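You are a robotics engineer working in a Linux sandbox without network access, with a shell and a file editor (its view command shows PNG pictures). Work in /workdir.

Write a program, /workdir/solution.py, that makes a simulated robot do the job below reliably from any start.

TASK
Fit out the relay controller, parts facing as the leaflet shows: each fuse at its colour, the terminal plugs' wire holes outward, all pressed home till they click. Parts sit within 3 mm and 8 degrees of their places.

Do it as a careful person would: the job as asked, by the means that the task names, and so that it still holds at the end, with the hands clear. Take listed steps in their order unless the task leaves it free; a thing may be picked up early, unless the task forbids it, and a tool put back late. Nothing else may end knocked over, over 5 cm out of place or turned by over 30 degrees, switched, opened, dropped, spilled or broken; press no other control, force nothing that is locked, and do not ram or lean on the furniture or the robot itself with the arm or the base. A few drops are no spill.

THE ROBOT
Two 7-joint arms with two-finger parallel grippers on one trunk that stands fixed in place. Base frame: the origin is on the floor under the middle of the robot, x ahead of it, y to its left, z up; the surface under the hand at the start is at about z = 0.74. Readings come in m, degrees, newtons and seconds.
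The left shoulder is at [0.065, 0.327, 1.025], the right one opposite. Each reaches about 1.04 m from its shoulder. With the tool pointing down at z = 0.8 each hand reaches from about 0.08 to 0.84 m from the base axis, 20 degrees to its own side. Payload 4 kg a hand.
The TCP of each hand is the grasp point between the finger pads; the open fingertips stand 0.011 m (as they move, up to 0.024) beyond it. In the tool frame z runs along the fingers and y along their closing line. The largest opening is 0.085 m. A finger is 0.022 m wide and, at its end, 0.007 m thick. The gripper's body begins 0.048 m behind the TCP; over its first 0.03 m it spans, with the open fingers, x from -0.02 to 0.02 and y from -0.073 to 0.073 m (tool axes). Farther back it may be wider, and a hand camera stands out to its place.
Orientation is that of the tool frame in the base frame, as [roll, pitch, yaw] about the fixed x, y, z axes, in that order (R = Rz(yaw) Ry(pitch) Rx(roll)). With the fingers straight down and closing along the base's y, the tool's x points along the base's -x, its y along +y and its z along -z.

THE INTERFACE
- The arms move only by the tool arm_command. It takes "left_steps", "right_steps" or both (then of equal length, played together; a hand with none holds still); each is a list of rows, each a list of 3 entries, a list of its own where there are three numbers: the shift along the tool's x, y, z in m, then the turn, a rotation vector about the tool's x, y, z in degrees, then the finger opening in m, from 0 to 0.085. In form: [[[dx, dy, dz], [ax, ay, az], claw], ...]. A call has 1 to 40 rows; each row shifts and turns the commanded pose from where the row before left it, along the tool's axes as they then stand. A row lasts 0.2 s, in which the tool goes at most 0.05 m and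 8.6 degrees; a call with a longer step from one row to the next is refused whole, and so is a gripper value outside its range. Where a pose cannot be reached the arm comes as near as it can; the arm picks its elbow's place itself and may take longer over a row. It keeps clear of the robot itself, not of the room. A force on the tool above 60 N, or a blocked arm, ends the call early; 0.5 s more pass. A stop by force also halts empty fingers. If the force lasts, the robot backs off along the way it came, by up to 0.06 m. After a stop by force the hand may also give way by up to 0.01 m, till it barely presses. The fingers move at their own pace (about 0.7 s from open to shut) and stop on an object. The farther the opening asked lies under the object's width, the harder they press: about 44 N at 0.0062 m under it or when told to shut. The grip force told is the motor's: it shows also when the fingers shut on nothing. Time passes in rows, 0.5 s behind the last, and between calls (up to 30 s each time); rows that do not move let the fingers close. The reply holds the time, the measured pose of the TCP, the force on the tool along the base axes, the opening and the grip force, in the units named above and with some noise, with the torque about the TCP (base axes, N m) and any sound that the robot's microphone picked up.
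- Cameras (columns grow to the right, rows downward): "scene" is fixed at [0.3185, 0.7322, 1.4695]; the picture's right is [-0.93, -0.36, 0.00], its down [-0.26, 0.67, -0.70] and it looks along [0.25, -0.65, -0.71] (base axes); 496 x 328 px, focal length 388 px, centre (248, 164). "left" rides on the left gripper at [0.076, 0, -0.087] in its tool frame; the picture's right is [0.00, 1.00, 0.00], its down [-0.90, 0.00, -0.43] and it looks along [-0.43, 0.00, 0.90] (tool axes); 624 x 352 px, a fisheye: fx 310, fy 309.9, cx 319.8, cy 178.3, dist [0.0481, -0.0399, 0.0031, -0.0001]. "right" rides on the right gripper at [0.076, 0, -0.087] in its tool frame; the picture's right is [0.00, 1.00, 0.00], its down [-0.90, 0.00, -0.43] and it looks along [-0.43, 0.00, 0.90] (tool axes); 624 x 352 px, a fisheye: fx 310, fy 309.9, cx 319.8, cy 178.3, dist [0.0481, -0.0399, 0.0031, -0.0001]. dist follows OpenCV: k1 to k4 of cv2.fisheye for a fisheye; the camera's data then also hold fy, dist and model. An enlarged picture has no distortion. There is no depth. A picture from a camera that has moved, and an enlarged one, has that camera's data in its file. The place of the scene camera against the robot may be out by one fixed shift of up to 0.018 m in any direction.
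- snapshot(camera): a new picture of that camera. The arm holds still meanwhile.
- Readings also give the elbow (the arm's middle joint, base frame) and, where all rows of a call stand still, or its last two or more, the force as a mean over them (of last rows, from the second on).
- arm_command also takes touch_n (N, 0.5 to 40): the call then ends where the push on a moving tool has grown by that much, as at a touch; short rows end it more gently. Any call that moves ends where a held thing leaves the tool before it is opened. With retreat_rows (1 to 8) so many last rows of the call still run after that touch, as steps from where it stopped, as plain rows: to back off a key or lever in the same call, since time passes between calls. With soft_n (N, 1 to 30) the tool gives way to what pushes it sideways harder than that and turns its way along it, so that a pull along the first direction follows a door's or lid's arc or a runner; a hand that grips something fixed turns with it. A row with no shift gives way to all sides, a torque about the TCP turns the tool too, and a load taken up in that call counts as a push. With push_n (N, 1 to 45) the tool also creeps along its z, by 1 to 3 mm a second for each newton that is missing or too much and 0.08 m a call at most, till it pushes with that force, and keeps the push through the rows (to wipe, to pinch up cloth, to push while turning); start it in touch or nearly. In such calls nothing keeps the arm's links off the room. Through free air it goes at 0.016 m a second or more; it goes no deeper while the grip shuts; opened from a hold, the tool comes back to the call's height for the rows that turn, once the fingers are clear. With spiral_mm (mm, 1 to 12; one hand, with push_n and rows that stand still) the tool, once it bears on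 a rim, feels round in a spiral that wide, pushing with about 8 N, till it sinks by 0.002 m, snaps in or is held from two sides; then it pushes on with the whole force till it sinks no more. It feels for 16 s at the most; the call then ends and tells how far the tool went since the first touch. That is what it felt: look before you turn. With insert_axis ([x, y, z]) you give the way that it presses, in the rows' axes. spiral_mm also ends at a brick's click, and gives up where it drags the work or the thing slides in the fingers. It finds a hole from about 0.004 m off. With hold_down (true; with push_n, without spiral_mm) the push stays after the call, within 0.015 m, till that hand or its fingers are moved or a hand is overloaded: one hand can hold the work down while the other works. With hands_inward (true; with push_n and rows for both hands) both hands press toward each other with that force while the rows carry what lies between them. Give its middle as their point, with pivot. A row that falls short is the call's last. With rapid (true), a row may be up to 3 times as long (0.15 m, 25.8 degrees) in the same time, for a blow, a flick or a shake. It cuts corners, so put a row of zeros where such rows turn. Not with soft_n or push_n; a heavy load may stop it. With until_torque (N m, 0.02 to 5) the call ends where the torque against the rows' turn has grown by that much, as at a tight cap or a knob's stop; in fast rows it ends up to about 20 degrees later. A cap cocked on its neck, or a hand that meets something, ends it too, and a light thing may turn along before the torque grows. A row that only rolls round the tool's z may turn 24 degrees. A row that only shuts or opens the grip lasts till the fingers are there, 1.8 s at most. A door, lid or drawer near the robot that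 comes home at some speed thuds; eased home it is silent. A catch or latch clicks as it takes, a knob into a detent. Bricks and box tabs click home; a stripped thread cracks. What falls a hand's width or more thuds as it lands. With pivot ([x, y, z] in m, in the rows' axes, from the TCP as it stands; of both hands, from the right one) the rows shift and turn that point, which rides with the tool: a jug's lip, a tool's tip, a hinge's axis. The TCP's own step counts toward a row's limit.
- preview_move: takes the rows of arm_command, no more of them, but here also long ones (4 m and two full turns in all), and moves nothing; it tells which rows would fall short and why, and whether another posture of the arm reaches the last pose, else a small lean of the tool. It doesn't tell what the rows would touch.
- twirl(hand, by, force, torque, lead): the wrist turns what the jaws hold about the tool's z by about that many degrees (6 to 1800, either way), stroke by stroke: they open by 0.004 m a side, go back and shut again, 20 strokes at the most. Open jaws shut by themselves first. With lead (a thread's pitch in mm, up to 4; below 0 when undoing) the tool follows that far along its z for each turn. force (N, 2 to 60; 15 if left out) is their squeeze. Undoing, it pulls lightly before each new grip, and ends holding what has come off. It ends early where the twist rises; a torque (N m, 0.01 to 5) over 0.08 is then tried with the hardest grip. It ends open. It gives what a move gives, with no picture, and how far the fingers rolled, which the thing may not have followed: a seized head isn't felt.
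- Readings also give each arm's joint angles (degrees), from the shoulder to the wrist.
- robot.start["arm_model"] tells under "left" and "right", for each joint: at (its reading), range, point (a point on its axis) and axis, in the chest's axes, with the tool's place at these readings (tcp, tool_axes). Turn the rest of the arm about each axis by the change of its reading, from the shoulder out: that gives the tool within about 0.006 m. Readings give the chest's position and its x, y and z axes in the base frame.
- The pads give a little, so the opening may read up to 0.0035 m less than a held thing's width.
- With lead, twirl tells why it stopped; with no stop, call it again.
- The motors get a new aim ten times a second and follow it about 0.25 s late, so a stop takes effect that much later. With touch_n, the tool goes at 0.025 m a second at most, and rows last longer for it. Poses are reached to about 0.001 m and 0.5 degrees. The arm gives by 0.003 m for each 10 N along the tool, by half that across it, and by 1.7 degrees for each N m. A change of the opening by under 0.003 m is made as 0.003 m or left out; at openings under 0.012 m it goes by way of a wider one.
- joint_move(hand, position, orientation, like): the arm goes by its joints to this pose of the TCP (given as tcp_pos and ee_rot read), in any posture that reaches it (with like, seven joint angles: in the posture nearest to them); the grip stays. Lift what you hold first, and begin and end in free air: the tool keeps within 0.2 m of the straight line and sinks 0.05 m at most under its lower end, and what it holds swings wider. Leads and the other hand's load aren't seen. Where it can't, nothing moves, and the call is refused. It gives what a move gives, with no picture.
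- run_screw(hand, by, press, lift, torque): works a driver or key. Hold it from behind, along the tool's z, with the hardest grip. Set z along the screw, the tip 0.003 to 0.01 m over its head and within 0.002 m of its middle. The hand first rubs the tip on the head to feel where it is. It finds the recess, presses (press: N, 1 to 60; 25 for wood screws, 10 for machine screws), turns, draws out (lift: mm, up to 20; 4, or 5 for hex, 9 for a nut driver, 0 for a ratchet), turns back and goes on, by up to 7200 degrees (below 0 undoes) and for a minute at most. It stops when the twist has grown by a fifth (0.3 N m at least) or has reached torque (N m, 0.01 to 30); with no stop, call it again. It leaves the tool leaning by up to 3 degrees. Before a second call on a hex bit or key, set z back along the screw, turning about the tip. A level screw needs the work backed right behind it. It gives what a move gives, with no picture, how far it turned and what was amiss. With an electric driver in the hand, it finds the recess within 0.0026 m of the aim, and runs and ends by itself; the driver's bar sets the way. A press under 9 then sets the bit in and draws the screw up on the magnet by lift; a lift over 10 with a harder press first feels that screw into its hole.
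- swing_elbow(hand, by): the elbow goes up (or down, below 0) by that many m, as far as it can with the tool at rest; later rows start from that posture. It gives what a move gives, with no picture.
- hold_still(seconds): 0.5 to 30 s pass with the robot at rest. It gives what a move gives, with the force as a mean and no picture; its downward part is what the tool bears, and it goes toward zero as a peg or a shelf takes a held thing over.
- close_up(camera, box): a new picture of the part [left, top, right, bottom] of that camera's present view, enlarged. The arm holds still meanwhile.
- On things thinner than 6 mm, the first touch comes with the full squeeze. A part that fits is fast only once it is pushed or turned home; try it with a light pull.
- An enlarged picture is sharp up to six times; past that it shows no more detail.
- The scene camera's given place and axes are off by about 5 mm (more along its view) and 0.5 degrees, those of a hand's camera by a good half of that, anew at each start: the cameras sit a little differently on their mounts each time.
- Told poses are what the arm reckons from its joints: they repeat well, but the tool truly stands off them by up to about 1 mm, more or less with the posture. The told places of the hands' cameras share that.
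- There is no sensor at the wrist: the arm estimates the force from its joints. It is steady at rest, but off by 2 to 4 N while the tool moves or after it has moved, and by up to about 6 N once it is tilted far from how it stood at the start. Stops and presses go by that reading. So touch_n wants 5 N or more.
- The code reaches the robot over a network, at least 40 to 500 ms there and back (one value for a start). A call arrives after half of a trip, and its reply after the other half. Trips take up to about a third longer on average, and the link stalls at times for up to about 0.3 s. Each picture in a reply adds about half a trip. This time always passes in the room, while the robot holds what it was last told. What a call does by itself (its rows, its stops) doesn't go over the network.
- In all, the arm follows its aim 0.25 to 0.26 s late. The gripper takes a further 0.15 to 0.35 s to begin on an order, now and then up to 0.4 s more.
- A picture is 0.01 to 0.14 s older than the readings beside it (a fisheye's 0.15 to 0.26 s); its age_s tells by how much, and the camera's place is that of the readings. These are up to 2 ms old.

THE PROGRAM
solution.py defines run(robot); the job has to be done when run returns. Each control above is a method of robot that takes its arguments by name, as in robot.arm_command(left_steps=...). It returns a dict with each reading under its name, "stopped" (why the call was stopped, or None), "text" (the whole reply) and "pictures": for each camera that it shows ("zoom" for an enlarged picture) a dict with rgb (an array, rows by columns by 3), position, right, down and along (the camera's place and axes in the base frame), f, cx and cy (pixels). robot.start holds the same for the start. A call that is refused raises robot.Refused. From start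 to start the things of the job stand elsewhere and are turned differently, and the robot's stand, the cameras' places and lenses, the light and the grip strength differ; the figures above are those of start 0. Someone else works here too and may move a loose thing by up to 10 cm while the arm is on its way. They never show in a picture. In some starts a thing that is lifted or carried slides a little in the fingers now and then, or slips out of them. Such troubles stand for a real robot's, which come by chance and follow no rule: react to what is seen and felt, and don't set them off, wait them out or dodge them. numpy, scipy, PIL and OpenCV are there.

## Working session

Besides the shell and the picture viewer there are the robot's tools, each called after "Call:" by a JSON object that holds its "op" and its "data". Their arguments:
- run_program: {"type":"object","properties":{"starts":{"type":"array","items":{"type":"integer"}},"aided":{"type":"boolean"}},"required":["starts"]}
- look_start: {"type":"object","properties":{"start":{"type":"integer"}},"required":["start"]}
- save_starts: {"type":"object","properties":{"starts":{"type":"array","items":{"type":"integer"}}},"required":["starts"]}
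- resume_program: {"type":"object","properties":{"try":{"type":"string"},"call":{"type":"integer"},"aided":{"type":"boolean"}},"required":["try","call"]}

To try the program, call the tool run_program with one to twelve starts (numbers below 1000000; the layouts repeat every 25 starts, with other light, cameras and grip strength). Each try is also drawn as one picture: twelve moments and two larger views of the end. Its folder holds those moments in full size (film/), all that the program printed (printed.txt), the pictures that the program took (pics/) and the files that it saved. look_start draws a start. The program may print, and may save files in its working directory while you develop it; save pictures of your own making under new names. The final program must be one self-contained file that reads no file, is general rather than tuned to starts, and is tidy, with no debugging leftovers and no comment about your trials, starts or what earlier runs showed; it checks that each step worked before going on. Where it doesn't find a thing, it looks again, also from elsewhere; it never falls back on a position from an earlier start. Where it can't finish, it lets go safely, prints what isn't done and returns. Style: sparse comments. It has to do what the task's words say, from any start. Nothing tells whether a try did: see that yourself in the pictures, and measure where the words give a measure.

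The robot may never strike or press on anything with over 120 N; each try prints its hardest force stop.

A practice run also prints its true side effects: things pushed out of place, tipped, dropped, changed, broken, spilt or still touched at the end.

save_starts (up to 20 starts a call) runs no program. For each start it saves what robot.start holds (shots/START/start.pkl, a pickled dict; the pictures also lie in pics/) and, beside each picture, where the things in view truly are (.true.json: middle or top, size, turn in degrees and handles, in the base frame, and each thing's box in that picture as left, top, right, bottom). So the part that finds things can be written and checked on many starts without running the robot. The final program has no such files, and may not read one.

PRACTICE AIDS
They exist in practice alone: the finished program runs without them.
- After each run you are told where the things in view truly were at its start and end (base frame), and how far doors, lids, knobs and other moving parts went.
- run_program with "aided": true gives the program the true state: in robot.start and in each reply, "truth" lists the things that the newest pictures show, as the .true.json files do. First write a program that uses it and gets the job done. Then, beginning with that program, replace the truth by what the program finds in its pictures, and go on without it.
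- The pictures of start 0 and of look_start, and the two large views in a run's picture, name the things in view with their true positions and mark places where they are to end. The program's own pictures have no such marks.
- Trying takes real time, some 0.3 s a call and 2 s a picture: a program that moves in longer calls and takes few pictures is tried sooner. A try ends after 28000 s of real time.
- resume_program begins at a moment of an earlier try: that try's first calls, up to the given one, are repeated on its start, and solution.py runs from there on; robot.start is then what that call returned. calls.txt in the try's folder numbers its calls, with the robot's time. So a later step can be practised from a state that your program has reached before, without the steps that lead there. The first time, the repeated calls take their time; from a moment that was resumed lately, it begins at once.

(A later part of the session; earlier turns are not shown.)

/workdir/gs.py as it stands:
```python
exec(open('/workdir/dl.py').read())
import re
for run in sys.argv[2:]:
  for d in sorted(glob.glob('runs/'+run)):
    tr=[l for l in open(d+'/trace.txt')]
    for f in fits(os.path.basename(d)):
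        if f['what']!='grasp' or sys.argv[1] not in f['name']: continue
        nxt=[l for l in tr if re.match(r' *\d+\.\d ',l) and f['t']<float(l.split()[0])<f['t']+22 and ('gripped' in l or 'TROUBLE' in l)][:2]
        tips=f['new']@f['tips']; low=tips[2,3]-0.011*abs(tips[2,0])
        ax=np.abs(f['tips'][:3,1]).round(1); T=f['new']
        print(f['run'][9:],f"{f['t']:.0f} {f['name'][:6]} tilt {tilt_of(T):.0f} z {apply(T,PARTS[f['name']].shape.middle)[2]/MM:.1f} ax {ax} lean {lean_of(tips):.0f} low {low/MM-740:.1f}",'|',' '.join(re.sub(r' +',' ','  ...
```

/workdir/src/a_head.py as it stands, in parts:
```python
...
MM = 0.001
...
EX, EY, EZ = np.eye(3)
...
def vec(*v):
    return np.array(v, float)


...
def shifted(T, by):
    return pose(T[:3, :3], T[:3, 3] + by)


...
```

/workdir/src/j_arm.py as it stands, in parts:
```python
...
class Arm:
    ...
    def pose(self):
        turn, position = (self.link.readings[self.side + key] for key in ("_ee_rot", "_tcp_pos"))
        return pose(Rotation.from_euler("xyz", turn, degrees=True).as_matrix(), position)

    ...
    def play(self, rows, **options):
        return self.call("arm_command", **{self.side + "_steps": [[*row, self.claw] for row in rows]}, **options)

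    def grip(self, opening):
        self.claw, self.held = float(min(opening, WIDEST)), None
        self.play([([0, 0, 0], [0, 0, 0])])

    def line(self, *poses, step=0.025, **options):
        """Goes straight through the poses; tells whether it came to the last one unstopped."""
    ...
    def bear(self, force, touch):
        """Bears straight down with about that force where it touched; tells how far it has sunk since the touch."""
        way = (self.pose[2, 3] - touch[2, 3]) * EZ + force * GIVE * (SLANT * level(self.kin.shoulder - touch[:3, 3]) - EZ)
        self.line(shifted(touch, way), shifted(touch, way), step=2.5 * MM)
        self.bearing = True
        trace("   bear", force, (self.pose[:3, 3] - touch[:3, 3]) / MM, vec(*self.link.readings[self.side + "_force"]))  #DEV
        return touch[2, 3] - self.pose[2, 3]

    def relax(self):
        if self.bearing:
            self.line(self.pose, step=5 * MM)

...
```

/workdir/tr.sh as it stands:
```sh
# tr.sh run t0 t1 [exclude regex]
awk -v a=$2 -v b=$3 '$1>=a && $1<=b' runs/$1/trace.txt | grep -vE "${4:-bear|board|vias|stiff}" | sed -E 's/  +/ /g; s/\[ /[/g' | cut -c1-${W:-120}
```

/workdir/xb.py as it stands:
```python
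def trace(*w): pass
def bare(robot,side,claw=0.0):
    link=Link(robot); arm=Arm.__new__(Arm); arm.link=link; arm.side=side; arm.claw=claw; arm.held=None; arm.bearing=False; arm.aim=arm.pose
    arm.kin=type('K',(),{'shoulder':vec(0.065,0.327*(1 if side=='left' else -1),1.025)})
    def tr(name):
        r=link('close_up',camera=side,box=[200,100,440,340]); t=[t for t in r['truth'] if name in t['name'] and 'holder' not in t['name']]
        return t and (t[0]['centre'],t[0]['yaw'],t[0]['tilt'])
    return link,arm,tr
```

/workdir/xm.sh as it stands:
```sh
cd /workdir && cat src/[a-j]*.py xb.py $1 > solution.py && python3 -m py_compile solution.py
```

```bash
cd /workdir && python3 gs.py fuse '021_*' | cut -c1-130 | grep -E "ax \[0. 0. 1|ax \[0\.[1-9]"; python3 lg.py 021_start10 186 204 "red fuse" | cut -c1-200; sed -n 95,110p runs/021_start10/calls.txt
```

```text
1 313 yellow tilt 88 z 742.5 ax [0. 0. 1.] lean 2 low 1.0 | 13.6 of 18.9 [0.02 0.13 1.12] [0.7 0 the fingers did not close on
1 358 yellow tilt 88 z 742.6 ax [0. 0. 1.] lean 2 low 1.1 | 18.7 of 18.9 [ 0.12 -0.24 -0.22] [ 1 Slipped the part left the fingers
1 608 green  tilt 88 z 742.6 ax [0. 0. 1.] lean 2 low 1.1 | 0.0 of 18.9 [ 0.74 -0.32 4.17] [ 1.3 the fingers did not close on
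1 644 green  tilt 88 z 742.6 ax [0. 0. 1.] lean 2 low 1.1 | 0.0 of 18.9 [ 0.9 -0.21 3.7 ] [1.8 0 the fingers did not close on
1 681 green  tilt 88 z 742.6 ax [0. 0. 1.] lean 2 low 1.1 | 13.3 of 18.9 [ 0.28 -0.47 1.48] [2.1 the fingers did not close on
1 718 green  tilt 88 z 742.6 ax [0. 0. 1.] lean 2 low 1.1 | 18.7 of 18.9 [-0.18 -0.24 -0.22] [ 3
10 270 red fu tilt 87 z 742.6 ax [0. 0. 1.] lean 3 low 1.1 | 0.0 of 18.9 [ 1.04 -0.84 3.77] [-0.4 the fingers did not close on
10 310 red fu tilt 88 z 742.6 ax [0. 0. 1.] lean 2 low 1.1 | 13.1 of 18.9 [ 0.4 -0.35 1.99] [0.2  the fingers did not close on
10 377 red fu tilt 87 z 742.6 ax [0. 0. 1.] lean 3 low 1.1 | 0.0 of 18.9 [ 0.23 -0.32 0.57] [ 0.7 the fingers did not close on
3 741 green  tilt 88 z 742.6 ax [0. 0. 1.] lean 2 low 1.1 | 0.0 of 18.9 [0.3 0.3 3.68] [-1.7 0.6 the fingers did not close on
6 193 blue f tilt 88 z 742.6 ax [0. 0. 1.] lean 2 low 1.1 | 0.0 of 18.9 [ 0.89 -0.33 3.88] [ 1.2 the fingers did not close on
6 224 blue f tilt 88 z 742.5 ax [0. 0. 1.] lean 2 low 1.0 | 0.0 of 18.9 [-0.02 0.17 0.41] [ 1.8  the fingers did not close on
6 256 blue f tilt 88 z 742.6 ax [0. 0. 1.] lean 2 low 1.1 | 12.9 of 18.9 [-0.26 -0.43 0.96] [ 0. the fingers did not close on
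6 287 blue f tilt 88 z 742.6 ax [0. 0. 1.] lean 2 low 1.1 | 13.1 of 18.9 [0.41 0.18 1.78] [ 0.5  the fingers did not close on
6 319 blue f tilt 88 z 742.6 ax [0. 0. 1.] lean 2 low 1.1 | 18.4 of 18.9 [-0.21 -0.25 -0.23] [ 1
6 610 yellow tilt 88 z 742.6 ax [0. 0. 1.] lean 2 low 1.1 | 0.0 of 18.9 [1.17 1.05 6.89] [ 1. -0 the fingers did not close on
6 647 yellow tilt 88 z 742.6 ax [0. 0. 1.] lean 2 low 1.1 | 18.9 of 18.9 [ 0.18 -0.29 -0.43] [ 0
6 1036 green  tilt 88 z 742.6 ax [0. 0. 1.] lean 2 low 1.1 | 0.0 of 18.9 [ 1.19 -1.3 5.58] [ 0.9  the fingers did not close on
6 1080 green  tilt 88 z 742.6 ax [0. 0. 1.] lean 2 low 1.1 | 0.0 of 18.9 [ 1.95 -1.15 4. ] [ 2.3  the fingers did not close on
6 1125 green  tilt 88 z 742.6 ax [0. 0. 1.] lean 2 low 1.1 | 0.0 of 18.9 [ 0.77 -0.62 3.88] [ 2.1 the fingers did not close on
95 188.4 arm_co l  n5 c85 p[655.9 -17.  843.2] r[ 180.     0.2 -167.2] F[ 1.2 -0.4  1.4] w85.1
97 189.6 close_ l  117_zoom.png [628. 152. 742.] y-142.0 t87
98 192.3 arm_co l  n1 c37 p[655.6 -17.2 843.6] r[-179.9    0.2 -167.2] F[ 1.1 -0.3  1.4] w37.1
99 193.3 arm_co l  n1 c37 p[655.6 -17.2 843.6] r[-179.9    0.2 -167.3] F[ 1.1 -0.2  1.4] w37.1
100 196.8 arm_co l {'touch_n': 8} n14 c37 p[654.7 -16.8 773.1] r[ 180.     0.2 -167.2] F[ 1.2 -0.3  1.4] w37.1
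101 198.2 arm_co l  n1 c0 p[655.  -17.1 774.1] r[-179.9    0.2 -167.3] F[ 1.  -0.7  1.8] w28.0
102 199.7 arm_co l {'touch_n': 12} n5 c0 p[655.  -17.1 774.1] r[-179.9    0.2 -167.3] F[ 2.  -2.1  1.2] w28.0 ST stopped in row 4 (left hand): the force on the too
103 201.7 arm_co l {'touch_n': 15} n5 c0 p[655.  -17.  774.2] r[ 180.     0.1 -167.3] F[ 2.1 -2.9  0.8] w28.0 ST stopped in row 5 (left hand): the force on the too
104 202.7 arm_co l  n1 c0 p[655.  -17.1 774.2] r[ 180.     0.1 -167.3] F[0.9 0.8 1.9] w28.0
105 204.0 arm_co l  n1 c34 p[655.  -17.  774.1] r[ 180.     0.1 -167.3] F[ 0.9 -0.7  0.9] w33.6
95 188.4 s arm_command
96 189.6 s hold_still
97 189.9 s close_up
98 192.3 s arm_command
99 193.3 s arm_command
100 196.8 s arm_command
101 198.2 s arm_command
102 199.7 s arm_command
103 201.7 s arm_command
104 202.7 s arm_command
105 204.0 s arm_command
106 206.0 s arm_command
107 207.0 s arm_command
108 208.7 s arm_command
109 210.3 s joint_move
110 211.6 s hold_still
```

```bash
cd /workdir && python3 lg.py 021_start6 188 204 "blue fuse" | cut -c1-200; cat x3.py | head -30
```

```text
125 188.7 close_ l  149_zoom.png [643. 150. 742.] y164.0 t87
126 191.5 arm_co l  n5 c85 p[644.3 146.9 835.1] r[-177.4    0.   -15.9] F[ 0.8 -1.4  1.4] w85.1
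128 192.6 close_ l  152_zoom.png [643. 150. 742.] y164.0 t87
129 195.4 arm_co l  n1 c28 p[644.2 147.1 835.1] r[-177.4    0.   -15.9] F[ 0.4 -2.4  1.6] w28.3
130 196.3 arm_co l  n1 c28 p[643.6 146.2 835.4] r[-177.4    0.   -16.4] F[ 1.8 -1.6 -1.4] w28.3
131 199.7 arm_co l {'touch_n': 8} n14 c28 p[644.3 147.2 764.7] r[-177.4    0.   -16.4] F[ 0.7 -1.4  2.6] w28.3
132 201.2 arm_co l  n1 c0 p[645.5 147.6 769.4] r[-177.4   -0.2  -16.3] F[ 1.2 -0.9  1.7] w0.0 ST stopped in row 1 (left hand): the held thing left 
133 202.6 arm_co l  n1 c28 p[645.5 147.6 769.3] r[-177.4   -0.2  -16.3] F[ 1.  -0.7  0.8] w28.1
134 204.0 arm_co l  n4 c28 p[645.7 147.9 864.9] r[-177.4   -0.3  -16.3] F[ 1.4 -1.9 -0.3] w28.1
def run(robot):
    link,arm,tr=bare(robot,'right'); T0=arm.pose
    def show(w): print(w,((arm.pose[:3,3]-T0[:3,3])/MM).round(1),np.degrees(rotvec(T0[:3,:3].T@arm.pose[:3,:3])).round(1),link.readings['right_force'],link.readings['right_ft_torque'],round(arm.opening*1000,1),tr('control'))
    P=pose(T0[:3,:3],(0.641,-0.02,0.754))
    for name,ax,a in (('z',EZ,6),('z',EZ,-6),('x',EX,5),('x',EX,-5),('y',EY,10),('y',EY,-10)):
        arm.bearing=True; arm.line(P@pose(rot(ax,a))@inv(P)@T0,step=2*MM); show((name,a))
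    arm.bearing=True; arm.line(T0); show('back')
    for h in (0.02,0.03):
        arm.bearing=True; arm.line(shifted(T0,h*EZ),step=2*MM); show(('up',h))
```

```bash
cd /workdir && cat > x4.py <<'E'
def run(robot):
    link,arm,tr=bare(robot,'left',0.0283); T0=arm.pose
    def show(w,t=False): print(w,((arm.pose[:3,3]-T0[:3,3])/MM).round(1),link.readings['left_force'],round(arm.opening*1000,1),link.readings['left_finger_force'],tr('blue fuse') if t else '')
    arm.line(shifted(T0,-0.008*EZ),step=1.5*MM,touch_n=5); show('touch'); z=arm.pose[2,3]-T0[2,3]
    for up,under in ((0.9,2),(0.9,3),(1.4,2),(0.5,2),(0.5,4),(0.9,6),(1.9,2)):
        arm.line(shifted(T0,(z+up*MM)*EZ),step=2*MM); arm.grip(0.0189-under*MM); arm.play([([0,0,0],[0,0,0])]); show(('grip',up,under))
        P=arm.pose; arm.line(shifted(P,0.02*EZ),step=5*MM); show(' lifted',True)
        if arm.opening<0.017: break
        arm.line(shifted(P,0.3*MM*EZ),step=4*MM); arm.grip(0.0283); show(' released',True)
E
bash xm.sh x4.py
```

```text
(no output)
```

Call:
{"op": "resume_program", "data": {"try": "021_start6", "call": 131, "aided": true}}

```text
start 6: the program ran to its end; ended at 228 s after 30 calls; force stops 0; side effects: none; picture: runs/024_start6/film.png
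truly, at the start (base frame, m): red fuse middle [0.68, 0.081, 0.754], turned -90.0 degrees; blue fuse middle [0.643, 0.15, 0.742], turned 164.0 degrees; yellow fuse middle [0.566, 0.048, 0.742], turned -179.0 degrees; green fuse middle [0.717, 0.15, 0.742], turned -40.0 degrees; green terminal plug middle [0.589, 0.267, 0.746], turned 123.0 degrees; green terminal plug middle [0.513, 0.171, 0.746], turned -112.0 degrees; green terminal plug middle [0.575, 0.098, 0.746], turned 91.0 degrees; green terminal plug middle [0.439, -0.044, 0.746], turned 108.0 degrees; blue display module middle [0.567, -0.125, 0.749], turned 68.0 degrees; purple control module middle [0.762, -0.3, 0.749], turned -143.0 degrees; red radio module middle [0.53, -0.481, 0.754], turned -113.0 degrees; white knob middle [0.779, -0.521, 0.748], turned 64.0 degrees; orange relay middle [0.755, 0.268, 0.75], turned -35.0 degrees; orange relay middle [0.857, 0.113, 0.75], turned -51.0 degrees; orange relay middle [0.765, 0.081, 0.765], turned -90.0 degrees; orange relay middle [0.726, 0.056, 0.75], turned 84.0 degrees
truly, at the end (base frame, m): red fuse middle [0.65, -0.072, 0.764], turned -90.0 degrees; blue fuse middle [0.646, 0.147, 0.742], turned 164.0 degrees; yellow fuse middle [0.566, 0.048, 0.742], turned -179.0 degrees; green fuse middle [0.717, 0.15, 0.742], turned -40.0 degrees; green terminal plug middle [0.589, 0.267, 0.746], turned 123.0 degrees; green terminal plug middle [0.513, 0.171, 0.746], turned -112.0 degrees; green terminal plug middle [0.575, 0.098, 0.746], turned 91.0 degrees; green terminal plug middle [0.439, -0.044, 0.746], turned 108.0 degrees; blue display module middle [0.567, -0.125, 0.749], turned 68.0 degrees; purple control module middle [0.762, -0.3, 0.749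], turned -143.0 degrees; red radio module middle [0.53, -0.481, 0.754], turned -113.0 degrees; white knob middle [0.779, -0.521, 0.748], turned 64.0 degrees; orange relay middle [0.755, 0.268, 0.75], turned -35.0 degrees; orange relay middle [0.857, 0.113, 0.75], turned -51.0 degrees; orange relay middle [0.765, 0.081, 0.765], turned -90.0 degrees; orange relay middle [0.726, 0.056, 0.75], turned 84.0 degrees
touch [-0.1  0.2 -0.1] [0.5, -1.9, 2.0] 28.3 0.1 
('grip', 0.9, 2) [ 0.  -0.1  1.3] [0.3, -0.9, 1.2] 18.4 4.8 
 lifted [-0.1  0.3 21.2] [0.8, -2.2, -0.2] 18.4 4.8 ([0.642, 0.149, 0.763], 163.0, 87)
 released [0.3 0.3 1.4] [1.3, -1.6, 1.4] 28.3 0.1 ([0.643, 0.149, 0.742], 164.0, 87)
('grip', 0.9, 3) [0.2 0.2 0.4] [1.9, -1.9, 1.0] 18.9 6.4 
 lifted [ 0.4  0.8 20.5] [0.4, -0.6, -0.8] 18.9 6.7 ([0.643, 0.15, 0.763], 164.0, 87)
 released [0.4 0.9 1. ] [0.7, -2.0, 0.6] 28.3 0.1 ([0.643, 0.149, 0.742], 164.0, 87)
('grip', 1.4, 2) [0.  0.9 2. ] [1.3, -2.0, 0.4] 17.7 0.0 
 lifted [ 0.6  1.6 22.4] [0.6, -2.4, -0.3] 17.7 0.3 ([0.644, 0.149, 0.746], 165.0, 103)
 released [-0.1  1.5  2.1] [0.9, -2.2, 2.4] 28.3 0.0 ([0.645, 0.145, 0.742], 170.0, 87)
('grip', 0.5, 2) [-0.1  0.1  1.1] [0.4, -1.4, 0.3] 16.3 0.1 
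 lifted [ 0.   0.6 21.6] [0.7, -2.2, -1.5] 16.3 0.1 ([0.646, 0.147, 0.742], 164.0, 87)
```

```bash
cd /workdir && grep -hE -B7 "started|does not sink" runs/021_*/trace.txt | grep -E "bear|peck|started|sink" | sed -E 's/  +/ /g; s/\[ /[/g' | cut -c1-95 | awk '/bear 5/{printf "\n"} /bear/{printf "%s:%s ",$3,$6; next} {printf "%s | ", substr($0,1,70)}'; echo; python3 lg.py 021_start6 395 432 "blue fuse" | cut -c1-170
```

```text
5:-1. 11:-1.7]  142.8 peck [-0.58 0.2 -1.61] 1.0 0.7 | 12.5:-1.2] 12.5:-2.  147.9 started 2.0 err [-0.1 -0.5 0. ] tilt 1/1 yaw 90/90.0 | 
5:-1.1] 11:-2.3]  252.9 peck [-1.5 -0.49 -1.32] 1.1 1.2 | 12.5:-1.5] 12.5:-2.4]  258.0 started 2.4 err [-0.5 -0.5 0.2] tilt 0/1 yaw -90/90.0 | 
5:-0.5] 11:-1.3]  538.6 peck [0.24 -0.67 -2.65] 0.5 0.8 | 12.5:-2.1] 12.5:-2.5]  543.9 started 2.5 err [-0.2 0.2 -0.4] tilt 1/2 yaw -90/90.0 | 
5:-1. 11:-1.7]  487.6 peck [0.13 -0.02 -2.44] 1.0 0.7 | 12.5:-1.6] 12.5:-2.  492.3 started 2.0 err [0.8 0. -0.9] tilt 1/1 yaw 90/90.0 | 
5:-0.2] 11:-0.9]  688.3 peck [0.26 -0.25 -3.15] 0.2 0.7 | 12.5:-1.8] 12.5:-2.  693.2 started 2.0 err [-1.9 -1.4 -2.1] tilt 0/5 yaw 90/-90.0 | 
5:-0.4] 11:-1.1]  174.6 peck [-0.5 -0.1 -2.15] 0.4 0.7 | 12.5:-1.8] 12.5:-2.  178.8 started 2.0 err [0. 0.3 -0.5] tilt 1/1 yaw -90/90.0 | 11:0.  446.3 peck [-0.68 0.68 -0.96] 0.0 0.0 | 
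5:-0.5] 11:-1.1]  451.9 peck [2.13 -0.1 -2.76] 0.5 0.6 | 12.5:-0.7] 12.5:-0.8]  453.9 TROUBLE Trouble the yellow fuse does not sink | 
5:-0.5] 11:-1.1]  888.8 peck [-0.11 -0.27 -1.87] 0.5 0.6 | 12.5:-0.9] 12.5:-1.9]  892.9 started 1.9 err [0.4 -0.1 -0.4] tilt 1/2 yaw 90/90.0 | 11:-0.9]  385.2 peck [0.12 0.18 -2.15] 0.7 0.2 | 
5:-0.9] 11:-1.5]  390.3 peck [-2.48 0.36 -3.45] 0.9 0.6 | 12.5:-0.9] 12.5:-0.9]  392.3 TROUBLE Trouble the blue fuse does not sink | 11:-0.9]  583.6 peck [1.12 -0.01 -0.7 ] 0.5 0.4 | 
5:-0.5] 11:-1.3]  588.8 peck [-1.27 -0.53 -2. ] 0.5 0.8 | 12.5:-1.2] 12.5:-1.3]  592.9 started 1.3 err [0.1 -0.7 -0.9] tilt 0/3 yaw -90/-90.0 | 11:-0.3]  733.2 peck [-1.04 0.92 -1.88] 0.2 0.1 | 
5:-0.5] 11:-1.6]  738.3 peck [-1.14 -0.28 -2.38] 0.5 1.1 | 12.5:-1.5] 12.5:-1.5]  742.4 started 1.5 err [0.1 -0.6 -0.8] tilt 0/6 yaw 90/90.0 | 
5:-0.5] 11:-1.  981.0 peck [-0.01 -0.34 -2.01] 0.5 0.5 | 12.5:-1.2] 12.5:-1.3]  985.1 started 1.3 err [1. -0.5 -0.4] tilt 1/1 yaw 90/90.0 | 
5:-0.5] 11:-1.3] 1245.3 peck [0.21 -0.17 -2.67] 0.5 0.8 | 12.5:-1.4] 12.5:-1.6] 1249.3 started 1.6 err [1.6 -0.9 -0.5] tilt 1/3 yaw 90/90.0 | 
243 395.4 joint_ l  p[ 480.8 -219.6  864.2] r[-179.9   20.5  179.7] F[ 2.6 -1.1  1.4] w18.9
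244 396.4 arm_co l  n2 c0 p[ 481.  -219.9  819.4] r[-179.9   20.6  179.7] F[ 1.7 -1.   0.5] w18.9
245 400.2 arm_co l {'touch_n': 6} n16 c0 p[ 480.6 -220.4  767.6] r[-179.9   20.7  179.8] F[ 1.9 -1.4  1.3] w18.9 ST stopped in row 16 (left hand): the force on the to
246 401.7 arm_co l  n1 c25 p[ 480.8 -220.4  767.5] r[-179.8   20.7  179.8] F[ 2.2 -1.4  0.8] w25.3
247 403.6 arm_co l  n6 c25 p[ 466.5 -220.   834.3] r[-179.8   20.7  179.8] F[ 1.5 -2.2  0.9] w25.3
248 404.6 arm_co l  n2 c25 p[ 466.5 -219.6  864.3] r[-179.8   20.7  179.9] F[ 2.2 -1.2  0.7] w25.3
249 411.1 joint_ l  p[ 512.4  254.2 1084.1] r[-146.1   -7.9  -10.5] F[ 2. -3.  0.] w25.3
250 417.5 joint_ l  p[ 300.1  469.8 1019.8] r[179.9  -0.2 179.9] F[ 1.6 -1.5  1.2] w25.3
251 419.2 arm_co r  n1 c85 p[ 299.9 -470.4 1020. ] r[-179.8    0.1 -180. ] F[ 1.2 -1.4  0. ] w85.1
252 426.8 joint_ r  p[ 383.7 -397.1 1042.2] r[168.   14.1   1.9] F[-0.3 -0.1 -0.5] w85.1
```

```bash
cd /workdir && python3 lg.py 021_start6 370 393 "blue fuse" | cut -c1-170;  python3 lg.py 021_start3 436 454 "yellow fuse" | cut -c1-170; bash tr.sh 021_start6 350 393 | cut -c1-120
```

```text
225 371.8 joint_ l  p[421.2  77.6 905.3] r[-175.9  -25.7 -155.6] F[ 2.4 -0.2 -0.3] w18.9
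226 374.5 joint_ l  p[ 631.8 -113.5  863.5] r[179.9  19.9 179.5] F[ 1.7 -1.4  0.4] w18.9
228 375.6 close_ l  264_zoom.png [ 649. -113.  844.] y89.0 t1
229 377.7 arm_co l  n4 c0 p[ 631.2 -113.7  802.6] r[179.9  19.9 179.5] F[ 1.8 -0.7  2.7] w18.9
231 378.8 close_ l  267_zoom.png [ 648. -114.  783.] y89.0 t1
232 380.3 arm_co l  n1 c0 p[ 631.3 -113.2  794. ] r[179.9  19.9 179.5] F[ 2.2 -1.6  1.2] w18.9
233 382.8 arm_co l {'touch_n': 6} n13 c0 p[ 631.7 -113.8  789.3] r[-179.9   20.2  179.7] F[ 2.2 -0.3  2.7] w18.9 ST stopped in row 10 (left hand): the force on the to
234 384.0 arm_co l  n3 c0 p[ 631.5 -113.1  788.6] r[-179.6   20.6  179.7] F[ 3.3 -2.   4.5] w18.9
235 385.2 arm_co l  n3 c0 p[ 631.5 -113.1  788.4] r[-179.6   20.7  179.9] F[ 3.9 -2.6  7.9] w18.9
236 386.3 arm_co l  n2 c0 p[ 629.1 -112.7  789.8] r[179.9  19.9 179.7] F[ 2.8 -0.7  0.9] w18.9
237 388.0 arm_co l {'touch_n': 6} n10 c0 p[ 629.2 -114.   788.6] r[179.9  19.8 179.7] F[-1.1 -1.7  2. ] w18.9 ST stopped in row 5 (left hand): the force on the too
238 389.1 arm_co l  n3 c0 p[ 629.3 -113.   787.7] r[180.   20.  179.7] F[ 0.3 -2.   3.5] w18.9
239 390.3 arm_co l  n3 c0 p[ 628.9 -112.9  787.1] r[-179.8   20.4  179.8] F[ 0.4 -2.1  8.7] w18.9
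240 391.3 arm_co l  n2 c0 p[ 628.9 -113.   786.8] r[-179.7   20.5  179.8] F[-0.2 -1.9 10.2] w18.9
241 392.3 arm_co l  n2 c0 p[ 628.9 -113.   786.8] r[-179.8   20.5  179.8] F[-0.3 -1.9 10.3] w18.9
213 436.4 arm_co r  n1 c0 p[569.9  -3.7 792.4] r[-179.9   19.8   -0.5] F[-1.8  0.   1.1] w18.7
214 438.6 arm_co r {'touch_n': 6} n13 c0 p[570.1  -3.7 787.6] r[-179.9   19.8   -0.5] F[-2.6  0.   0.8] w18.7 ST stopped in row 8 (right hand): the force on the to
215 439.8 arm_co r  n3 c0 p[569.9  -4.  787.5] r[-179.7   19.8   -0.5] F[-2.7  0.6  4.9] w18.7
216 441.0 arm_co r  n3 c0 p[569.8  -4.  787.5] r[-179.5   19.6   -0.4] F[-1.8  0.5  8.8] w18.7
217 442.0 arm_co r  n2 c0 p[571.2  -4.9 790.1] r[-179.9   19.8    0. ] F[-0.8 -0.1  1.8] w18.7
218 443.9 arm_co r {'touch_n': 6} n11 c0 p[571.2  -4.5 787.7] r[-179.9   19.8   -0.1] F[-1.3 -0.5  1. ] w18.7 ST stopped in row 6 (right hand): the force on the to
219 445.1 arm_co r  n3 c0 p[570.8  -4.8 787.7] r[-179.7   19.8    0. ] F[-0.9  0.7  5.7] w18.7
220 446.3 arm_co r  n3 c0 p[570.8  -4.9 787.7] r[-179.5   19.7    0. ] F[0.5 0.2 9.4] w18.7
221 447.5 arm_co r  n2 c0 p[568.4  -4.1 789.4] r[-180.    19.9   -0.6] F[-0.5 -0.4  0.8] w18.7
222 449.5 arm_co r {'touch_n': 6} n12 c0 p[568.1  -4.1 787. ] r[-179.9   20.    -0.4] F[-1.3 -0.2  1.1] w18.7 ST stopped in row 7 (right hand): the force on the to
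223 450.7 arm_co r  n3 c0 p[567.9  -4.2 786.5] r[-180.    19.7   -0.4] F[-1.6 -0.2  5.2] w18.7
224 451.9 arm_co r  n3 c0 p[568.   -4.1 785.9] r[-179.9   19.6   -0.4] F[-0.2 -0.1 10.6] w18.7
225 452.9 arm_co r  n2 c0 p[567.9  -4.3 785.8] r[-179.8   19.5   -0.3] F[ 1.   1.6 11.7] w18.7
226 453.9 arm_co r  n2 c0 p[567.9  -4.3 785.7] r[-179.8   19.5   -0.3] F[ 0.9  1.5 11.7] w18.7
 356.6 locate 1.72 1.41 0.33 err [0.4 -1.4 0.6] tilt 88/87 yaw 150/150.0
 359.7 locate 1.74 0.17 0.16 err [0.3 -1.3 0.6] tilt 88/87 yaw 150/150.0
 366.5 gripped 18.9 of 19.1 [-0.19 -0.01 0.23] [1.4 1.7 -0.7] 29.3
 375.6 held 0.79 [-1.03 0.09 0.61] -0.02 err [0.7 -0.5 -0.4] tilt 0/1 yaw 90/89.0
 378.8 held 1.15 [-0.47 -0.05 0.15] 0.01 err [2.1 0.6 -0.5] tilt 0/1 yaw 90/89.0
 385.2 peck [0.12 0.18 -2.15] 0.7 0.2
 390.3 peck [-2.48 0.36 -3.45] 0.9 0.6
 392.3 TROUBLE Trouble the blue fuse does not sink
```

```bash
cd /workdir && cat > x5.py <<'E'
def run(robot):
    side='right' if robot.start['right_gripper_width']<0.02 else 'left'; name='yellow fuse' if side=='right' else 'blue fuse'
    link,arm,tr=bare(robot,side); T0=arm.pose
    c=vec(0.5679,-0.0043,0.7905) if side=='right' else vec(0.6295,-0.1135,0.7915)
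    def peck(dx,dy,forces,look=False):
        arm.line(shifted(arm.pose,(c[2]-arm.pose[2,3])*EZ),step=5*MM)
        A=pose(T0[:3,:3],c+vec(dx,dy,0)*MM); arm.line(A); arm.line(shifted(A,-0.015*EZ),step=1.5*MM,touch_n=6); touch=arm.pose; out=[]
        for f in forces:
            arm.bear(f,touch); out.append(f"{f}:{arm.pose[2,3]/MM-780:.1f}({link.readings[side+'_force'][2]:.0f})"+('CLICK' if link.clicks else ''))
            if look: out.append(str(tr(name)))
            if link.clicks: break
        print(((arm.pose[:2,3]-c[:2])/MM).round(1),f"t {touch[2,3]/MM-780:.1f}",*out); arm.relax()
    for dx,dy in ((3,0),(1.5,0),(0.7,0),(0,0),(-0.7,0),(-1.5,0),(-3,0),(0,1),(0,2),(0,-1),(0,-2)): peck(dx,dy,(5,11,11))
    peck(0,0,(5,11,13,15,17,19,21,23,25,27),True)
E
bash xm.sh x5.py
```

```text
(no output)
```

Call:
{"op": "resume_program", "data": {"try": "021_start3", "call": 213, "aided": true}}

```text
start 3: the program ran to its end; ended at 543 s after 101 calls; force stops 0; side effects: relay fuse2 is still touched; picture: runs/025_start3/film.png
truly, at the start (base frame, m): red fuse middle [0.58, 0.231, 0.754], turned -90.0 degrees; blue fuse middle [0.739, 0.298, 0.742], turned -110.0 degrees; yellow fuse middle [0.625, 0.161, 0.742], turned -65.0 degrees; green fuse middle [0.555, 0.168, 0.742], turned -165.0 degrees; green terminal plug middle [0.437, 0.276, 0.746], turned -138.0 degrees; green terminal plug middle [0.505, 0.279, 0.756], turned -90.0 degrees; green terminal plug middle [0.539, 0.226, 0.746], turned -68.0 degrees; green terminal plug middle [0.418, 0.087, 0.746], turned 103.0 degrees; blue display module middle [0.527, -0.246, 0.749], turned -65.0 degrees; purple control module middle [0.655, -0.448, 0.749], turned -90.0 degrees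; red radio module middle [0.715, -0.109, 0.754], turned -138.0 degrees; white knob middle [0.731, -0.018, 0.748], turned -155.0 degrees; orange relay middle [0.624, 0.327, 0.75], turned 77.0 degrees; orange relay middle [0.793, 0.257, 0.75], turned -67.0 degrees; orange relay middle [0.709, 0.112, 0.75], turned -106.0 degrees; orange relay middle [0.794, 0.175, 0.75], turned 40.0 degrees
truly, at the end (base frame, m): red fuse middle [0.55, 0.078, 0.764], turned -90.0 degrees; blue fuse middle [0.55, 0.037, 0.764], turned 90.0 degrees; yellow fuse middle [0.55, -0.004, 0.766], turned 89.0 degrees; green fuse middle [0.555, 0.168, 0.742], turned -165.0 degrees; green terminal plug middle [0.437, 0.276, 0.746], turned -138.0 degrees; green terminal plug middle [0.505, 0.279, 0.756], turned -90.0 degrees; green terminal plug middle [0.539, 0.226, 0.746], turned -68.0 degrees; green terminal plug middle [0.418, 0.087, 0.746], turned 103.0 degrees; blue display module middle [0.527, -0.246, 0.749], turned -65.0 degrees; purple control module middle [0.655, -0.448, 0.749], turned -90.0 degrees; red radio module middle [0.715, -0.109, 0.754], turned -138.0 degrees; white knob middle [0.731, -0.018, 0.748], turned -155.0 degrees; orange relay middle [0.624, 0.327, 0.75], turned 77.0 degrees; orange relay middle [0.793, 0.257, 0.75], turned -67.0 degrees; orange relay middle [0.709, 0.112, 0.75], turned -106.0 degrees; orange relay middle [0.794, 0.175, 0.75], turned 40.0 degrees
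[ 3.3 -0.4] t 7.7 5:7.7(4) 11:7.6(8) 11:7.6(8)
[ 0.2 -0.2] t 7.6 5:6.8(3) 11:6.2(8) 11:6.1(10)
[0.1 0. ] t 6.6 5:6.4(5) 11:6.2(9) 11:6.0(10)
[0.  0.1] t 6.7 5:6.4(5) 11:6.2(9) 11:6.2(10)
[0.2 0.1] t 6.8 5:6.4(5) 11:5.8(10) 11:5.8(10)
[-1.5  0.1] t 7.3 5:7.3(5) 11:7.3(9) 11:7.3(9)
[-3.2 -0.4] t 6.8 5:6.8(4) 11:6.8(8) 11:6.8(8)
[-0.5  0.6] t 7.3 5:7.0(4) 11:6.0(8) 11:6.0(9)
[-0.4  0.8] t 7.0 5:6.7(3) 11:6.4(8) 11:6.2(8)
[-0.6 -0.9] t 6.6 5:6.5(6) 11:6.5(10) 11:6.5(10)
[-0.1 -3.2] t 7.0 5:7.0(5) 11:7.0(9) 11:7.0(9)
[-0.8 -0.2] t 6.2 5:6.0(4) ([0.55, -0.004, 0.77], 89.0, 2) 11:5.8(8) ([0.55, -0.004, 0.769], 89.0, 2) 13:5.5(10) ([0.55, -0.004, 0.769], 89.0, 2) 15:5.1(12) ([0.55, -0.004, 0.769], 89.0, 2) 17:3.6(12) ([0.55, -0.004, 0.768], 89.0, 2) 19:3.0(14) ([0.55, -0.004, 0.767], 89.0, 2) 21:2.3(15) ([0.55, -0.004, 0.766], 89.0, 2) 23:2.2(18) ([0.55, -0.004, 0.766], 89.0, 2) 25:2.2(20) ([0.55, -0.004, 0.766], 89.0, 2) 27:2.2(22) ([0.55, -0.004, 0.766], 89.0, 2)
```

Call:
{"op": "resume_program", "data": {"try": "021_start6", "call": 232, "aided": true}}

```text
start 6: the program ran to its end; ended at 865 s after 138 calls; force stops 0; side effects: relay fuse1 is still touched; picture: runs/026_start6/film.png
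truly, at the start (base frame, m): red fuse middle [0.68, 0.081, 0.754], turned -90.0 degrees; blue fuse middle [0.643, 0.15, 0.742], turned 164.0 degrees; yellow fuse middle [0.566, 0.048, 0.742], turned -179.0 degrees; green fuse middle [0.717, 0.15, 0.742], turned -40.0 degrees; green terminal plug middle [0.589, 0.267, 0.746], turned 123.0 degrees; green terminal plug middle [0.513, 0.171, 0.746], turned -112.0 degrees; green terminal plug middle [0.575, 0.098, 0.746], turned 91.0 degrees; green terminal plug middle [0.439, -0.044, 0.746], turned 108.0 degrees; blue display module middle [0.567, -0.125, 0.749], turned 68.0 degrees; purple control module middle [0.762, -0.3, 0.749], turned -143.0 degrees; red radio module middle [0.53, -0.481, 0.754], turned -113.0 degrees; white knob middle [0.779, -0.521, 0.748], turned 64.0 degrees; orange relay middle [0.755, 0.268, 0.75], turned -35.0 degrees; orange relay middle [0.857, 0.113, 0.75], turned -51.0 degrees; orange relay middle [0.765, 0.081, 0.765], turned -90.0 degrees; orange relay middle [0.726, 0.056, 0.75], turned 84.0 degrees
truly, at the end (base frame, m): red fuse middle [0.65, -0.072, 0.764], turned -90.0 degrees; blue fuse middle [0.648, -0.113, 0.775], turned 89.0 degrees; yellow fuse middle [0.566, 0.048, 0.742], turned -179.0 degrees; green fuse middle [0.717, 0.15, 0.742], turned -40.0 degrees; green terminal plug middle [0.589, 0.267, 0.746], turned 123.0 degrees; green terminal plug middle [0.513, 0.171, 0.746], turned -112.0 degrees; green terminal plug middle [0.575, 0.098, 0.746], turned 91.0 degrees; green terminal plug middle [0.439, -0.044, 0.746], turned 108.0 degrees; blue display module middle [0.567, -0.125, 0.749], turned 68.0 degrees; purple control module middle [0.762, -0.3, 0.749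], turned -143.0 degrees; red radio module middle [0.53, -0.481, 0.754], turned -113.0 degrees; white knob middle [0.779, -0.521, 0.748], turned 64.0 degrees; orange relay middle [0.755, 0.268, 0.75], turned -35.0 degrees; orange relay middle [0.857, 0.113, 0.75], turned -51.0 degrees; orange relay middle [0.765, 0.081, 0.765], turned -90.0 degrees; orange relay middle [0.726, 0.056, 0.75], turned 84.0 degrees
[-111.5 -193.8] t 10.2 5:7.9(0) 11:2.4(0) 11:-3.2(0)
[-111.8 -192.6] t 11.3 5:8.5(0) 11:2.7(-1) 11:-3.8(0)
[-113.5 -191.3] t 10.1 5:7.4(1) 11:1.2(2) 11:-5.0(1)
[-114.1 -190.6] t 11.5 5:7.7(1) 11:1.3(1) 11:-5.1(1)
[-114.3 -190.6] t 10.3 5:7.9(-0) 11:2.3(1) 11:-4.1(1)
[-115.6 -189.6] t 10.8 5:7.6(0) 11:1.3(0) 11:-5.3(-0)
[-116.6 -188.3] t 10.5 5:8.1(-0) 11:1.8(1) 11:-4.5(0)
[-117.4 -187. ] t 10.4 5:7.8(0) 11:1.4(1) 11:-4.6(1)
[-118.5 -186. ] t 11.0 5:8.1(1) 11:2.2(0) 11:-4.2(-1)
[-116.4 -180.8] t 10.1 5:7.6(0) 11:1.3(0) 11:-4.8(0)
[-118.2 -179.8] t 10.7 5:8.1(1) 11:1.5(2) 11:-5.1(2)
[-119.5 -178.6] t 10.2 5:7.3(1) ([0.566, 0.048, 0.742], -179.0, 87) 11:1.2(-0) ([0.566, 0.048, 0.742], -179.0, 87) 13:-5.9(0) ([0.566, 0.048, 0.742], -179.0, 87) 15:-14.2(0) ([0.566, 0.048, 0.742], -179.0, 87) 17:-16.0(20) ([0.566, 0.048, 0.742], -179.0, 87) 19:-16.1(27) ([0.566, 0.048, 0.742], -179.0, 87) 21:-16.1(29) ([0.566, 0.048, 0.742], -179.0, 87) 23:-16.1(31) ([0.566, 0.048, 0.742], -179.0, 87) 25:-16.1(32) ([0.566, 0.048, 0.742], -179.0, 87) 27:-16.1(34) ([0.566, 0.048, 0.742], -179.0, 87)
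```

```bash
cd /workdir && for s in 1 3 6 10; do awk '/->|press /{n=$2; if($0~/fuse/)n="fuse"} /peck/{gsub(/[][]/," "); p=p sprintf("(%.1f %.1f %.1f|%.1f %.1f) ",$3,$4,$5,$6,$7)} /bear (20|25|30|36)/{gsub(/[][]/," "); b=b sprintf("%s:%.1f/%.0f ",$3,$6,$9)} /started|does not sink/{p="";b=""} /PUSHED/{printf "%s %s %s%s c%s h%s\n",$1,substr(n,1,4),p,b,$3,$4; p="";b=""}' runs/021_start$s/trace.txt; done | cut -c1-170
```

```text
174.8 fuse 20:-1.3/11 25:-4.7/14  c1 h-0.6
285.3 fuse 20:-1.5/13 25:-4.3/14  c1 h-0.2
577.0 fuse 20:-4.0/9  c1 h0.1
1614.3 plug (0.8 -0.1 -5.2|0.4 1.0) 20:-3.0/14 25:-6.7/14  c1 h-2.88
1681.2 plug (0.4 -0.3 -3.9|0.1 1.7) 20:-3.0/13 25:-6.6/13  c1 h-0.86
1783.1 plug (-0.1 -0.8 -3.8|1.2 1.8) 20:-6.8/8  c1 h-0.69
1882.8 disp (-0.3 -0.4 -1.9|0.3 0.2) (0.9 0.1 -1.9|0.0 0.0) (0.1 0.8 -1.3|0.0 0.0) (-0.3 -0.2 -2.0|0.2 0.1) (-1.6 0.8 -1.3|0.3 -0.1) (1.6 -0.8 -1.0|0.1 0.0) (-0.4 -1.0 -3
1945.5 cont (0.1 -0.7 -4.6|0.4 1.6) 20:-5.9/10  c1 h0.12
2061.2 radi (-0.0 -1.3 -5.2|1.0 1.9) 20:-5.3/14  c1 h0.49
2111.8 knob (0.5 -1.1 -9.9|3.0 5.7) 20:-7.2/16  c1 h-0.88
2306.0 rela (-0.4 0.0 -3.7|0.0 1.4) 20:-2.9/10 25:-6.9/10  c1 h0.02
2380.9 rela (-0.8 -0.1 -3.1|0.8 1.0) 20:-3.0/9 25:-7.6/10  c1 h-0.4
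2442.1 rela (0.1 -1.1 -4.2|0.0 1.7) 20:-2.9/12 25:-6.9/12  c1 h0.06
2581.0 rela (-0.8 -0.4 -4.6|0.1 1.5) 20:-2.9/11 25:-6.1/14  c1 h-0.05
122.6 fuse (-0.1 0.2 -2.3|0.2 1.6) 20:-5.8/12  c1 h0.11
203.4 fuse 20:-1.1/15 25:-4.0/16  c1 h0.1
916.6 fuse 20:-1.1/15 25:-4.1/15  c1 h0.0
957.0 plug (-0.4 -0.0 -1.6|0.2 0.8) 20:-6.1/11  c1 h1.16
1050.3 plug (-0.4 -0.2 -3.6|0.3 1.8) 20:-3.0/16 25:-6.7/16  c1 h-0.42
1152.7 plug (0.5 -0.0 -3.7|0.4 0.9) 20:-2.8/15 25:-6.5/17  c1 h-1.31
1293.3 plug (0.5 0.0 -1.2|0.0 0.0) (-0.6 -0.2 -1.1|0.0 -0.1) (1.4 0.4 -1.1|-0.1 0.0) (-1.1 0.4 -1.1|-0.1 0.0) (0.9 -0.6 -1.2|0.0 0.0) (-1.5 -0.4 -1.1|0.0 -0.1) (0.1 1.2 -
1334.4 disp (-0.1 1.0 -4.3|0.5 1.6) 20:-5.8/11  c1 h0.62
1380.6 cont (1.4 0.1 -4.5|0.4 2.0) 20:-5.9/12  c1 h0.65
1422.8 radi (1.1 -1.6 -5.2|0.5 3.0) 20:-7.0/15  c1 h-0.17
1470.4 knob (-0.1 -0.1 1.0|0.0 -0.1) (1.3 -1.3 -9.0|2.7 6.0) 20:-7.1/17  c1 h0.35
1547.5 rela (0.1 -0.3 -4.1|0.1 1.4) 20:-3.2/14 25:-5.1/19 30:-5.3/25 36:-5.6/30  c0 h1.13
1610.8 rela (-0.1 -0.1 -4.5|-0.1 1.0) 20:-2.2/14 25:-6.2/14  c1 h-0.67
1680.7 rela (0.0 0.6 -3.7|-0.2 1.1) 20:-2.7/13 25:-6.9/13  c1 h-0.23
1797.8 rela (0.2 -0.1 -2.8|-0.4 0.6) 20:-2.4/13 25:-3.6/18 30:-7.0/17  c1 h-0.18
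1900.4 rela (-0.1 -0.2 -4.3|0.1 1.3) 20:-2.6/14 25:-6.4/12  c1 h-0.17
166.4 fuse (0.2 0.2 -3.2|0.0 0.0) (-0.9 0.1 -3.5|0.0 0.1) (0.3 0.5 -3.4|0.0 0.0) (0.5 0.0 -3.5|0.0 0.0) (-0.9 -0.5 -3.5|0.0 0.3) (1.5 -0.5 -3.9|-0.1 0.1) (-0.2 -0.5 -3.7|
1281.8 fuse 20:-1.1/13 25:-4.2/14  c1 h-0.09
1374.4 plug (1.1 -0.5 -5.1|0.4 0.9) 20:-2.6/14 25:-7.0/14  c1 h-3.11
1423.0 plug (0.2 -0.4 -3.3|0.1 0.7) 20:-2.3/15 25:-6.6/14  c1 h-1.34
1520.4 plug (0.3 0.4 -2.5|0.4 1.1) 20:-2.8/13 25:-7.0/16  c1 h-0.26
1623.6 plug (0.1 -0.2 -2.5|0.2 1.2) 20:-2.8/15 25:-6.5/16  c1 h0.24
1717.5 disp (-0.8 -0.5 -2.8|1.2 1.1) 20:-3.0/12 25:-6.7/13  c1 h0.71
1768.4 cont (-0.4 -0.4 -3.4|0.4 0.9) 20:-2.8/13 25:-6.2/14  c1 h0.46
1810.2 radi (0.5 -0.6 -5.0|0.3 1.4) 20:-5.8/11  c1 h-0.36
1858.0 knob (0.1 -0.2 -9.6|0.1 0.1) 20:-1.1/16  c1 h-0.18
1913.2 rela (1.0 -0.1 -3.1|1.0 1.6) 20:-3.1/12 25:-3.7/16 30:-8.0/15  c1 h-0.51
2013.8 rela (0.1 -0.7 -4.2|0.0 0.4) 20:-1.2/11 25:-2.3/15 30:-6.1/14  c1 h-0.87
2169.9 rela (-0.1 -0.6 -3.4|0.0 0.2) (0.1 2.0 -0.5|0.0 0.0) (0.8 1.0 -0.3|0.0 0.0) (-0.2 -0.5 -3.0|-0.1 0.1) (-2.2 1.2 -0.5|0.1 0.1) (-1.1 1.2 -0.4|0.1 -0.1) (0.1 -0.7 -3
2401.8 rela (-0.5 0.0 0.4|0.0 0.1) (0.8 0.7 0.6|0.1 0.1) (0.0 0.1 0.3|0.1 0.0) (0.2 0.3 0.6|0.0 0.0) (0.6 0.0 0.4|0.0 0.0) (-2.5 -0.4 -1.9|-0.4 1.0) 20:-3.0/17 25:-7.0/17
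437.8 fuse (-0.1 0.8 -1.7|0.3 0.7) 20:-2.7/13 25:-5.8/15  c1 h-0.21
517.5 fuse 20:-0.7/15 25:-3.9/15  c1 h0.21
718.6 fuse 20:-4.1/12  c1 h-0.1
785.7 plug (0.7 -0.3 -3.5|0.1 0.8) 20:-2.4/14 25:-6.5/15  c1 h-1.23
853.9 plug (-0.1 0.2 -1.6|0.0 0.0) (1.0 -0.1 -4.1|0.1 0.8) 20:-2.6/15 25:-6.5/15  c1 h-1.99
1087.2 plug (-0.2 -0.4 -4.3|0.5 1.9) 20:-6.9/11  c1 h-0.89
1236.7 plug (0.8 0.1 -3.9|0.5 1.6) 20:-6.1/12  c1 h-0.36
1304.7 disp (-0.5 -0.1 -3.0|0.3 0.5) (-0.1 0.0 -3.0|0.6 0.8) 20:-2.8/12 25:-6.3/14  c1 h0.5
1554.3 radi (-0.2 -0.2 -5.2|0.3 1.9) 20:-5.7/14  c1 h0.07
1607.4 knob (0.1 -0.5 -10.4|0.1 0.1) 20:-1.0/17  c1 h-0.82
1664.5 rela (-0.1 1.1 -3.4|-0.1 0.5) 20:-1.9/12 25:-3.3/16 30:-6.8/17  c1 h-0.78
1782.5 rela (0.1 -0.0 -4.8|0.0 1.2) 20:-2.4/12 25:-6.3/12  c1 h-0.85
1948.5 rela (-0.2 -0.4 -3.6|0.8 1.4) 20:-3.1/13 25:-7.5/11  c1 h-0.65
2041.7 rela (0.1 -0.0 -3.2|0.1 0.8) 20:-2.2/14 25:-3.1/18 30:-6.5/16  c1 h0.32
```

```bash
cd /workdir && for a in "1 1820 1883" "3 1200 1294" "3 1500 1560" "6 120 167" "6 2080 2170"; do set -- $a; echo "== $a"; bash tr.sh 021_start$1 $2 $3 'bear|vias|stiff|locate|board|stripes' | cut -c1-100; done
```

```text
== 1 1820 1883
1827.7 held 1.3 [0.35 -0.03 0.22] -0.03 err [0.1 -1.2 -0.4] tilt 0/1 yaw -90/-90.0
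1831.5 held 1.41 [0.07 0.01 0.02] -0.02 err [0.1 -0.3 0.3] tilt 0/1 yaw -90/-90.0
1838.9 peck [-0.33 -0.39 -1.91] 0.3 0.2
1845.2 peck [0.87 0.11 -1.91] 0.0 0.0
1851.4 peck [0.07 0.81 -1.31] 0.0 0.0
1858.0 peck [-0.33 -0.19 -2.01] 0.2 0.1
1864.6 peck [-1.63 0.81 -1.31] 0.3 -0.1
1871.2 peck [1.57 -0.79 -1.01] 0.1 0.0
1878.1 peck [-0.43 -0.99 -3.11] 0.5 0.8
1881.4 heard snap
1882.8 PUSHED 1 0.49
== 3 1200 1294
1204.0 plug -> seat right [0.4 0.1 0.75] tilt 90 lean 70>20 w 21 cost 4.5
1231.2 gripped 20.8 of 21.1 [0.03 -0.23 0.72] [-2.6 -3.1 5.2] 31.5
1244.2 held 1.43 [-1.97 0.07 -0.33] 0.01 err [-2. 0.5 -2. ] tilt 1/0 yaw -90/-90.0
1247.6 held 1.31 [0.05 0.03 0.03] 0.01 err [-1.6 -0.3 -1.9] tilt 1/0 yaw -90/-90.0
1253.3 peck [0.5 0.03 -1.25] 0.0 0.0
1258.6 peck [-0.6 -0.17 -1.15] 0.0 -0.1
1263.9 peck [1.4 0.44 -1.05] -0.1 0.0
1269.3 peck [-1.1 0.43 -1.05] -0.1 0.0
1274.7 peck [0.9 -0.56 -1.25] 0.0 0.0
1280.0 peck [-1.5 -0.38 -1.15] 0.0 -0.1
1285.3 peck [0.1 1.23 -1.35] 0.0 0.0
1290.9 peck [3. 0.05 -4.55] 0.2 1.5
1292.3 heard snap
1293.3 PUSHED 1 -1.2
== 3 1500 1560
1513.9 gripped 26.8 of 27.0 [0.16 0.13 0.43] [1.3 0.4 -0.7] 31.7
1531.2 held 1.27 [-0.72 0.02 0.43] -0.0 err [-0.3 -1.7 -0.6] tilt 0/0 yaw -91/90.0
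1534.7 held 1.33 [0.09 0.01 -0.02] -0.01 err [-1.1 -1.8 -0.2] tilt 0/0 yaw -90/90.0
1540.9 peck [0.12 -0.3 -4.12] 0.1 1.4
1547.5 PUSHED 0 1.13
1550.6 TROUBLE Trouble the relay does not click
1559.2 down [-0.8 -0.77 -1.32]
== 6 120 167
 123.8 peck [-0.92 -0.5 -3.5 ] 0.0 0.3
 129.1 peck [1.48 -0.48 -3.9 ] -0.1 0.1
 134.7 peck [-0.22 -0.49 -3.7 ] 0.2 0.0
 140.2 peck [-1.64 1.89 -3.6 ] 0.0 0.0
 145.8 peck [1.66 1.63 -3.9 ] 0.4 0.0
 151.2 peck [-2.53 0.49 -4. ] 0.0 -0.3
 156.8 peck [-0.12 -0.69 -4.1 ] 0.0 -0.1
 162.7 peck [1.68 -0.37 -5.6 ] 0.1 0.9
 165.2 heard snap
 166.4 PUSHED 1 -4.27
== 6 2080 2170
2103.8 gripped 26.9 of 27.0 [-0.23 0.58 0.52] [-1.4 -3. 8.9] 29.6
2121.6 held 1.09 [-0.4 0.01 -0.64] -0.01 err [-1. 1.3 -0.7] tilt 0/1 yaw 90/-90.0
2125.0 held 0.8 [-0.13 0.01 -0.15] -0.01 err [-1.1 1.3 -0.4] tilt 0/1 yaw 90/-90.0
2131.7 peck [-0.05 -0.56 -3.39] 0.0 0.2
2136.7 peck [0.14 2.04 -0.49] 0.0 0.0
2142.0 peck [0.85 1.04 -0.29] 0.0 0.0
2147.9 peck [-0.25 -0.46 -2.99] -0.1 0.1
2153.8 peck [-2.25 1.23 -0.49] 0.1 0.1
2159.3 peck [-1.15 1.24 -0.39] 0.1 -0.1
2165.0 peck [0.15 -0.66 -2.99] 0.1 1.7
2168.7 heard snap
2169.9 PUSHED 1 -0.15
```

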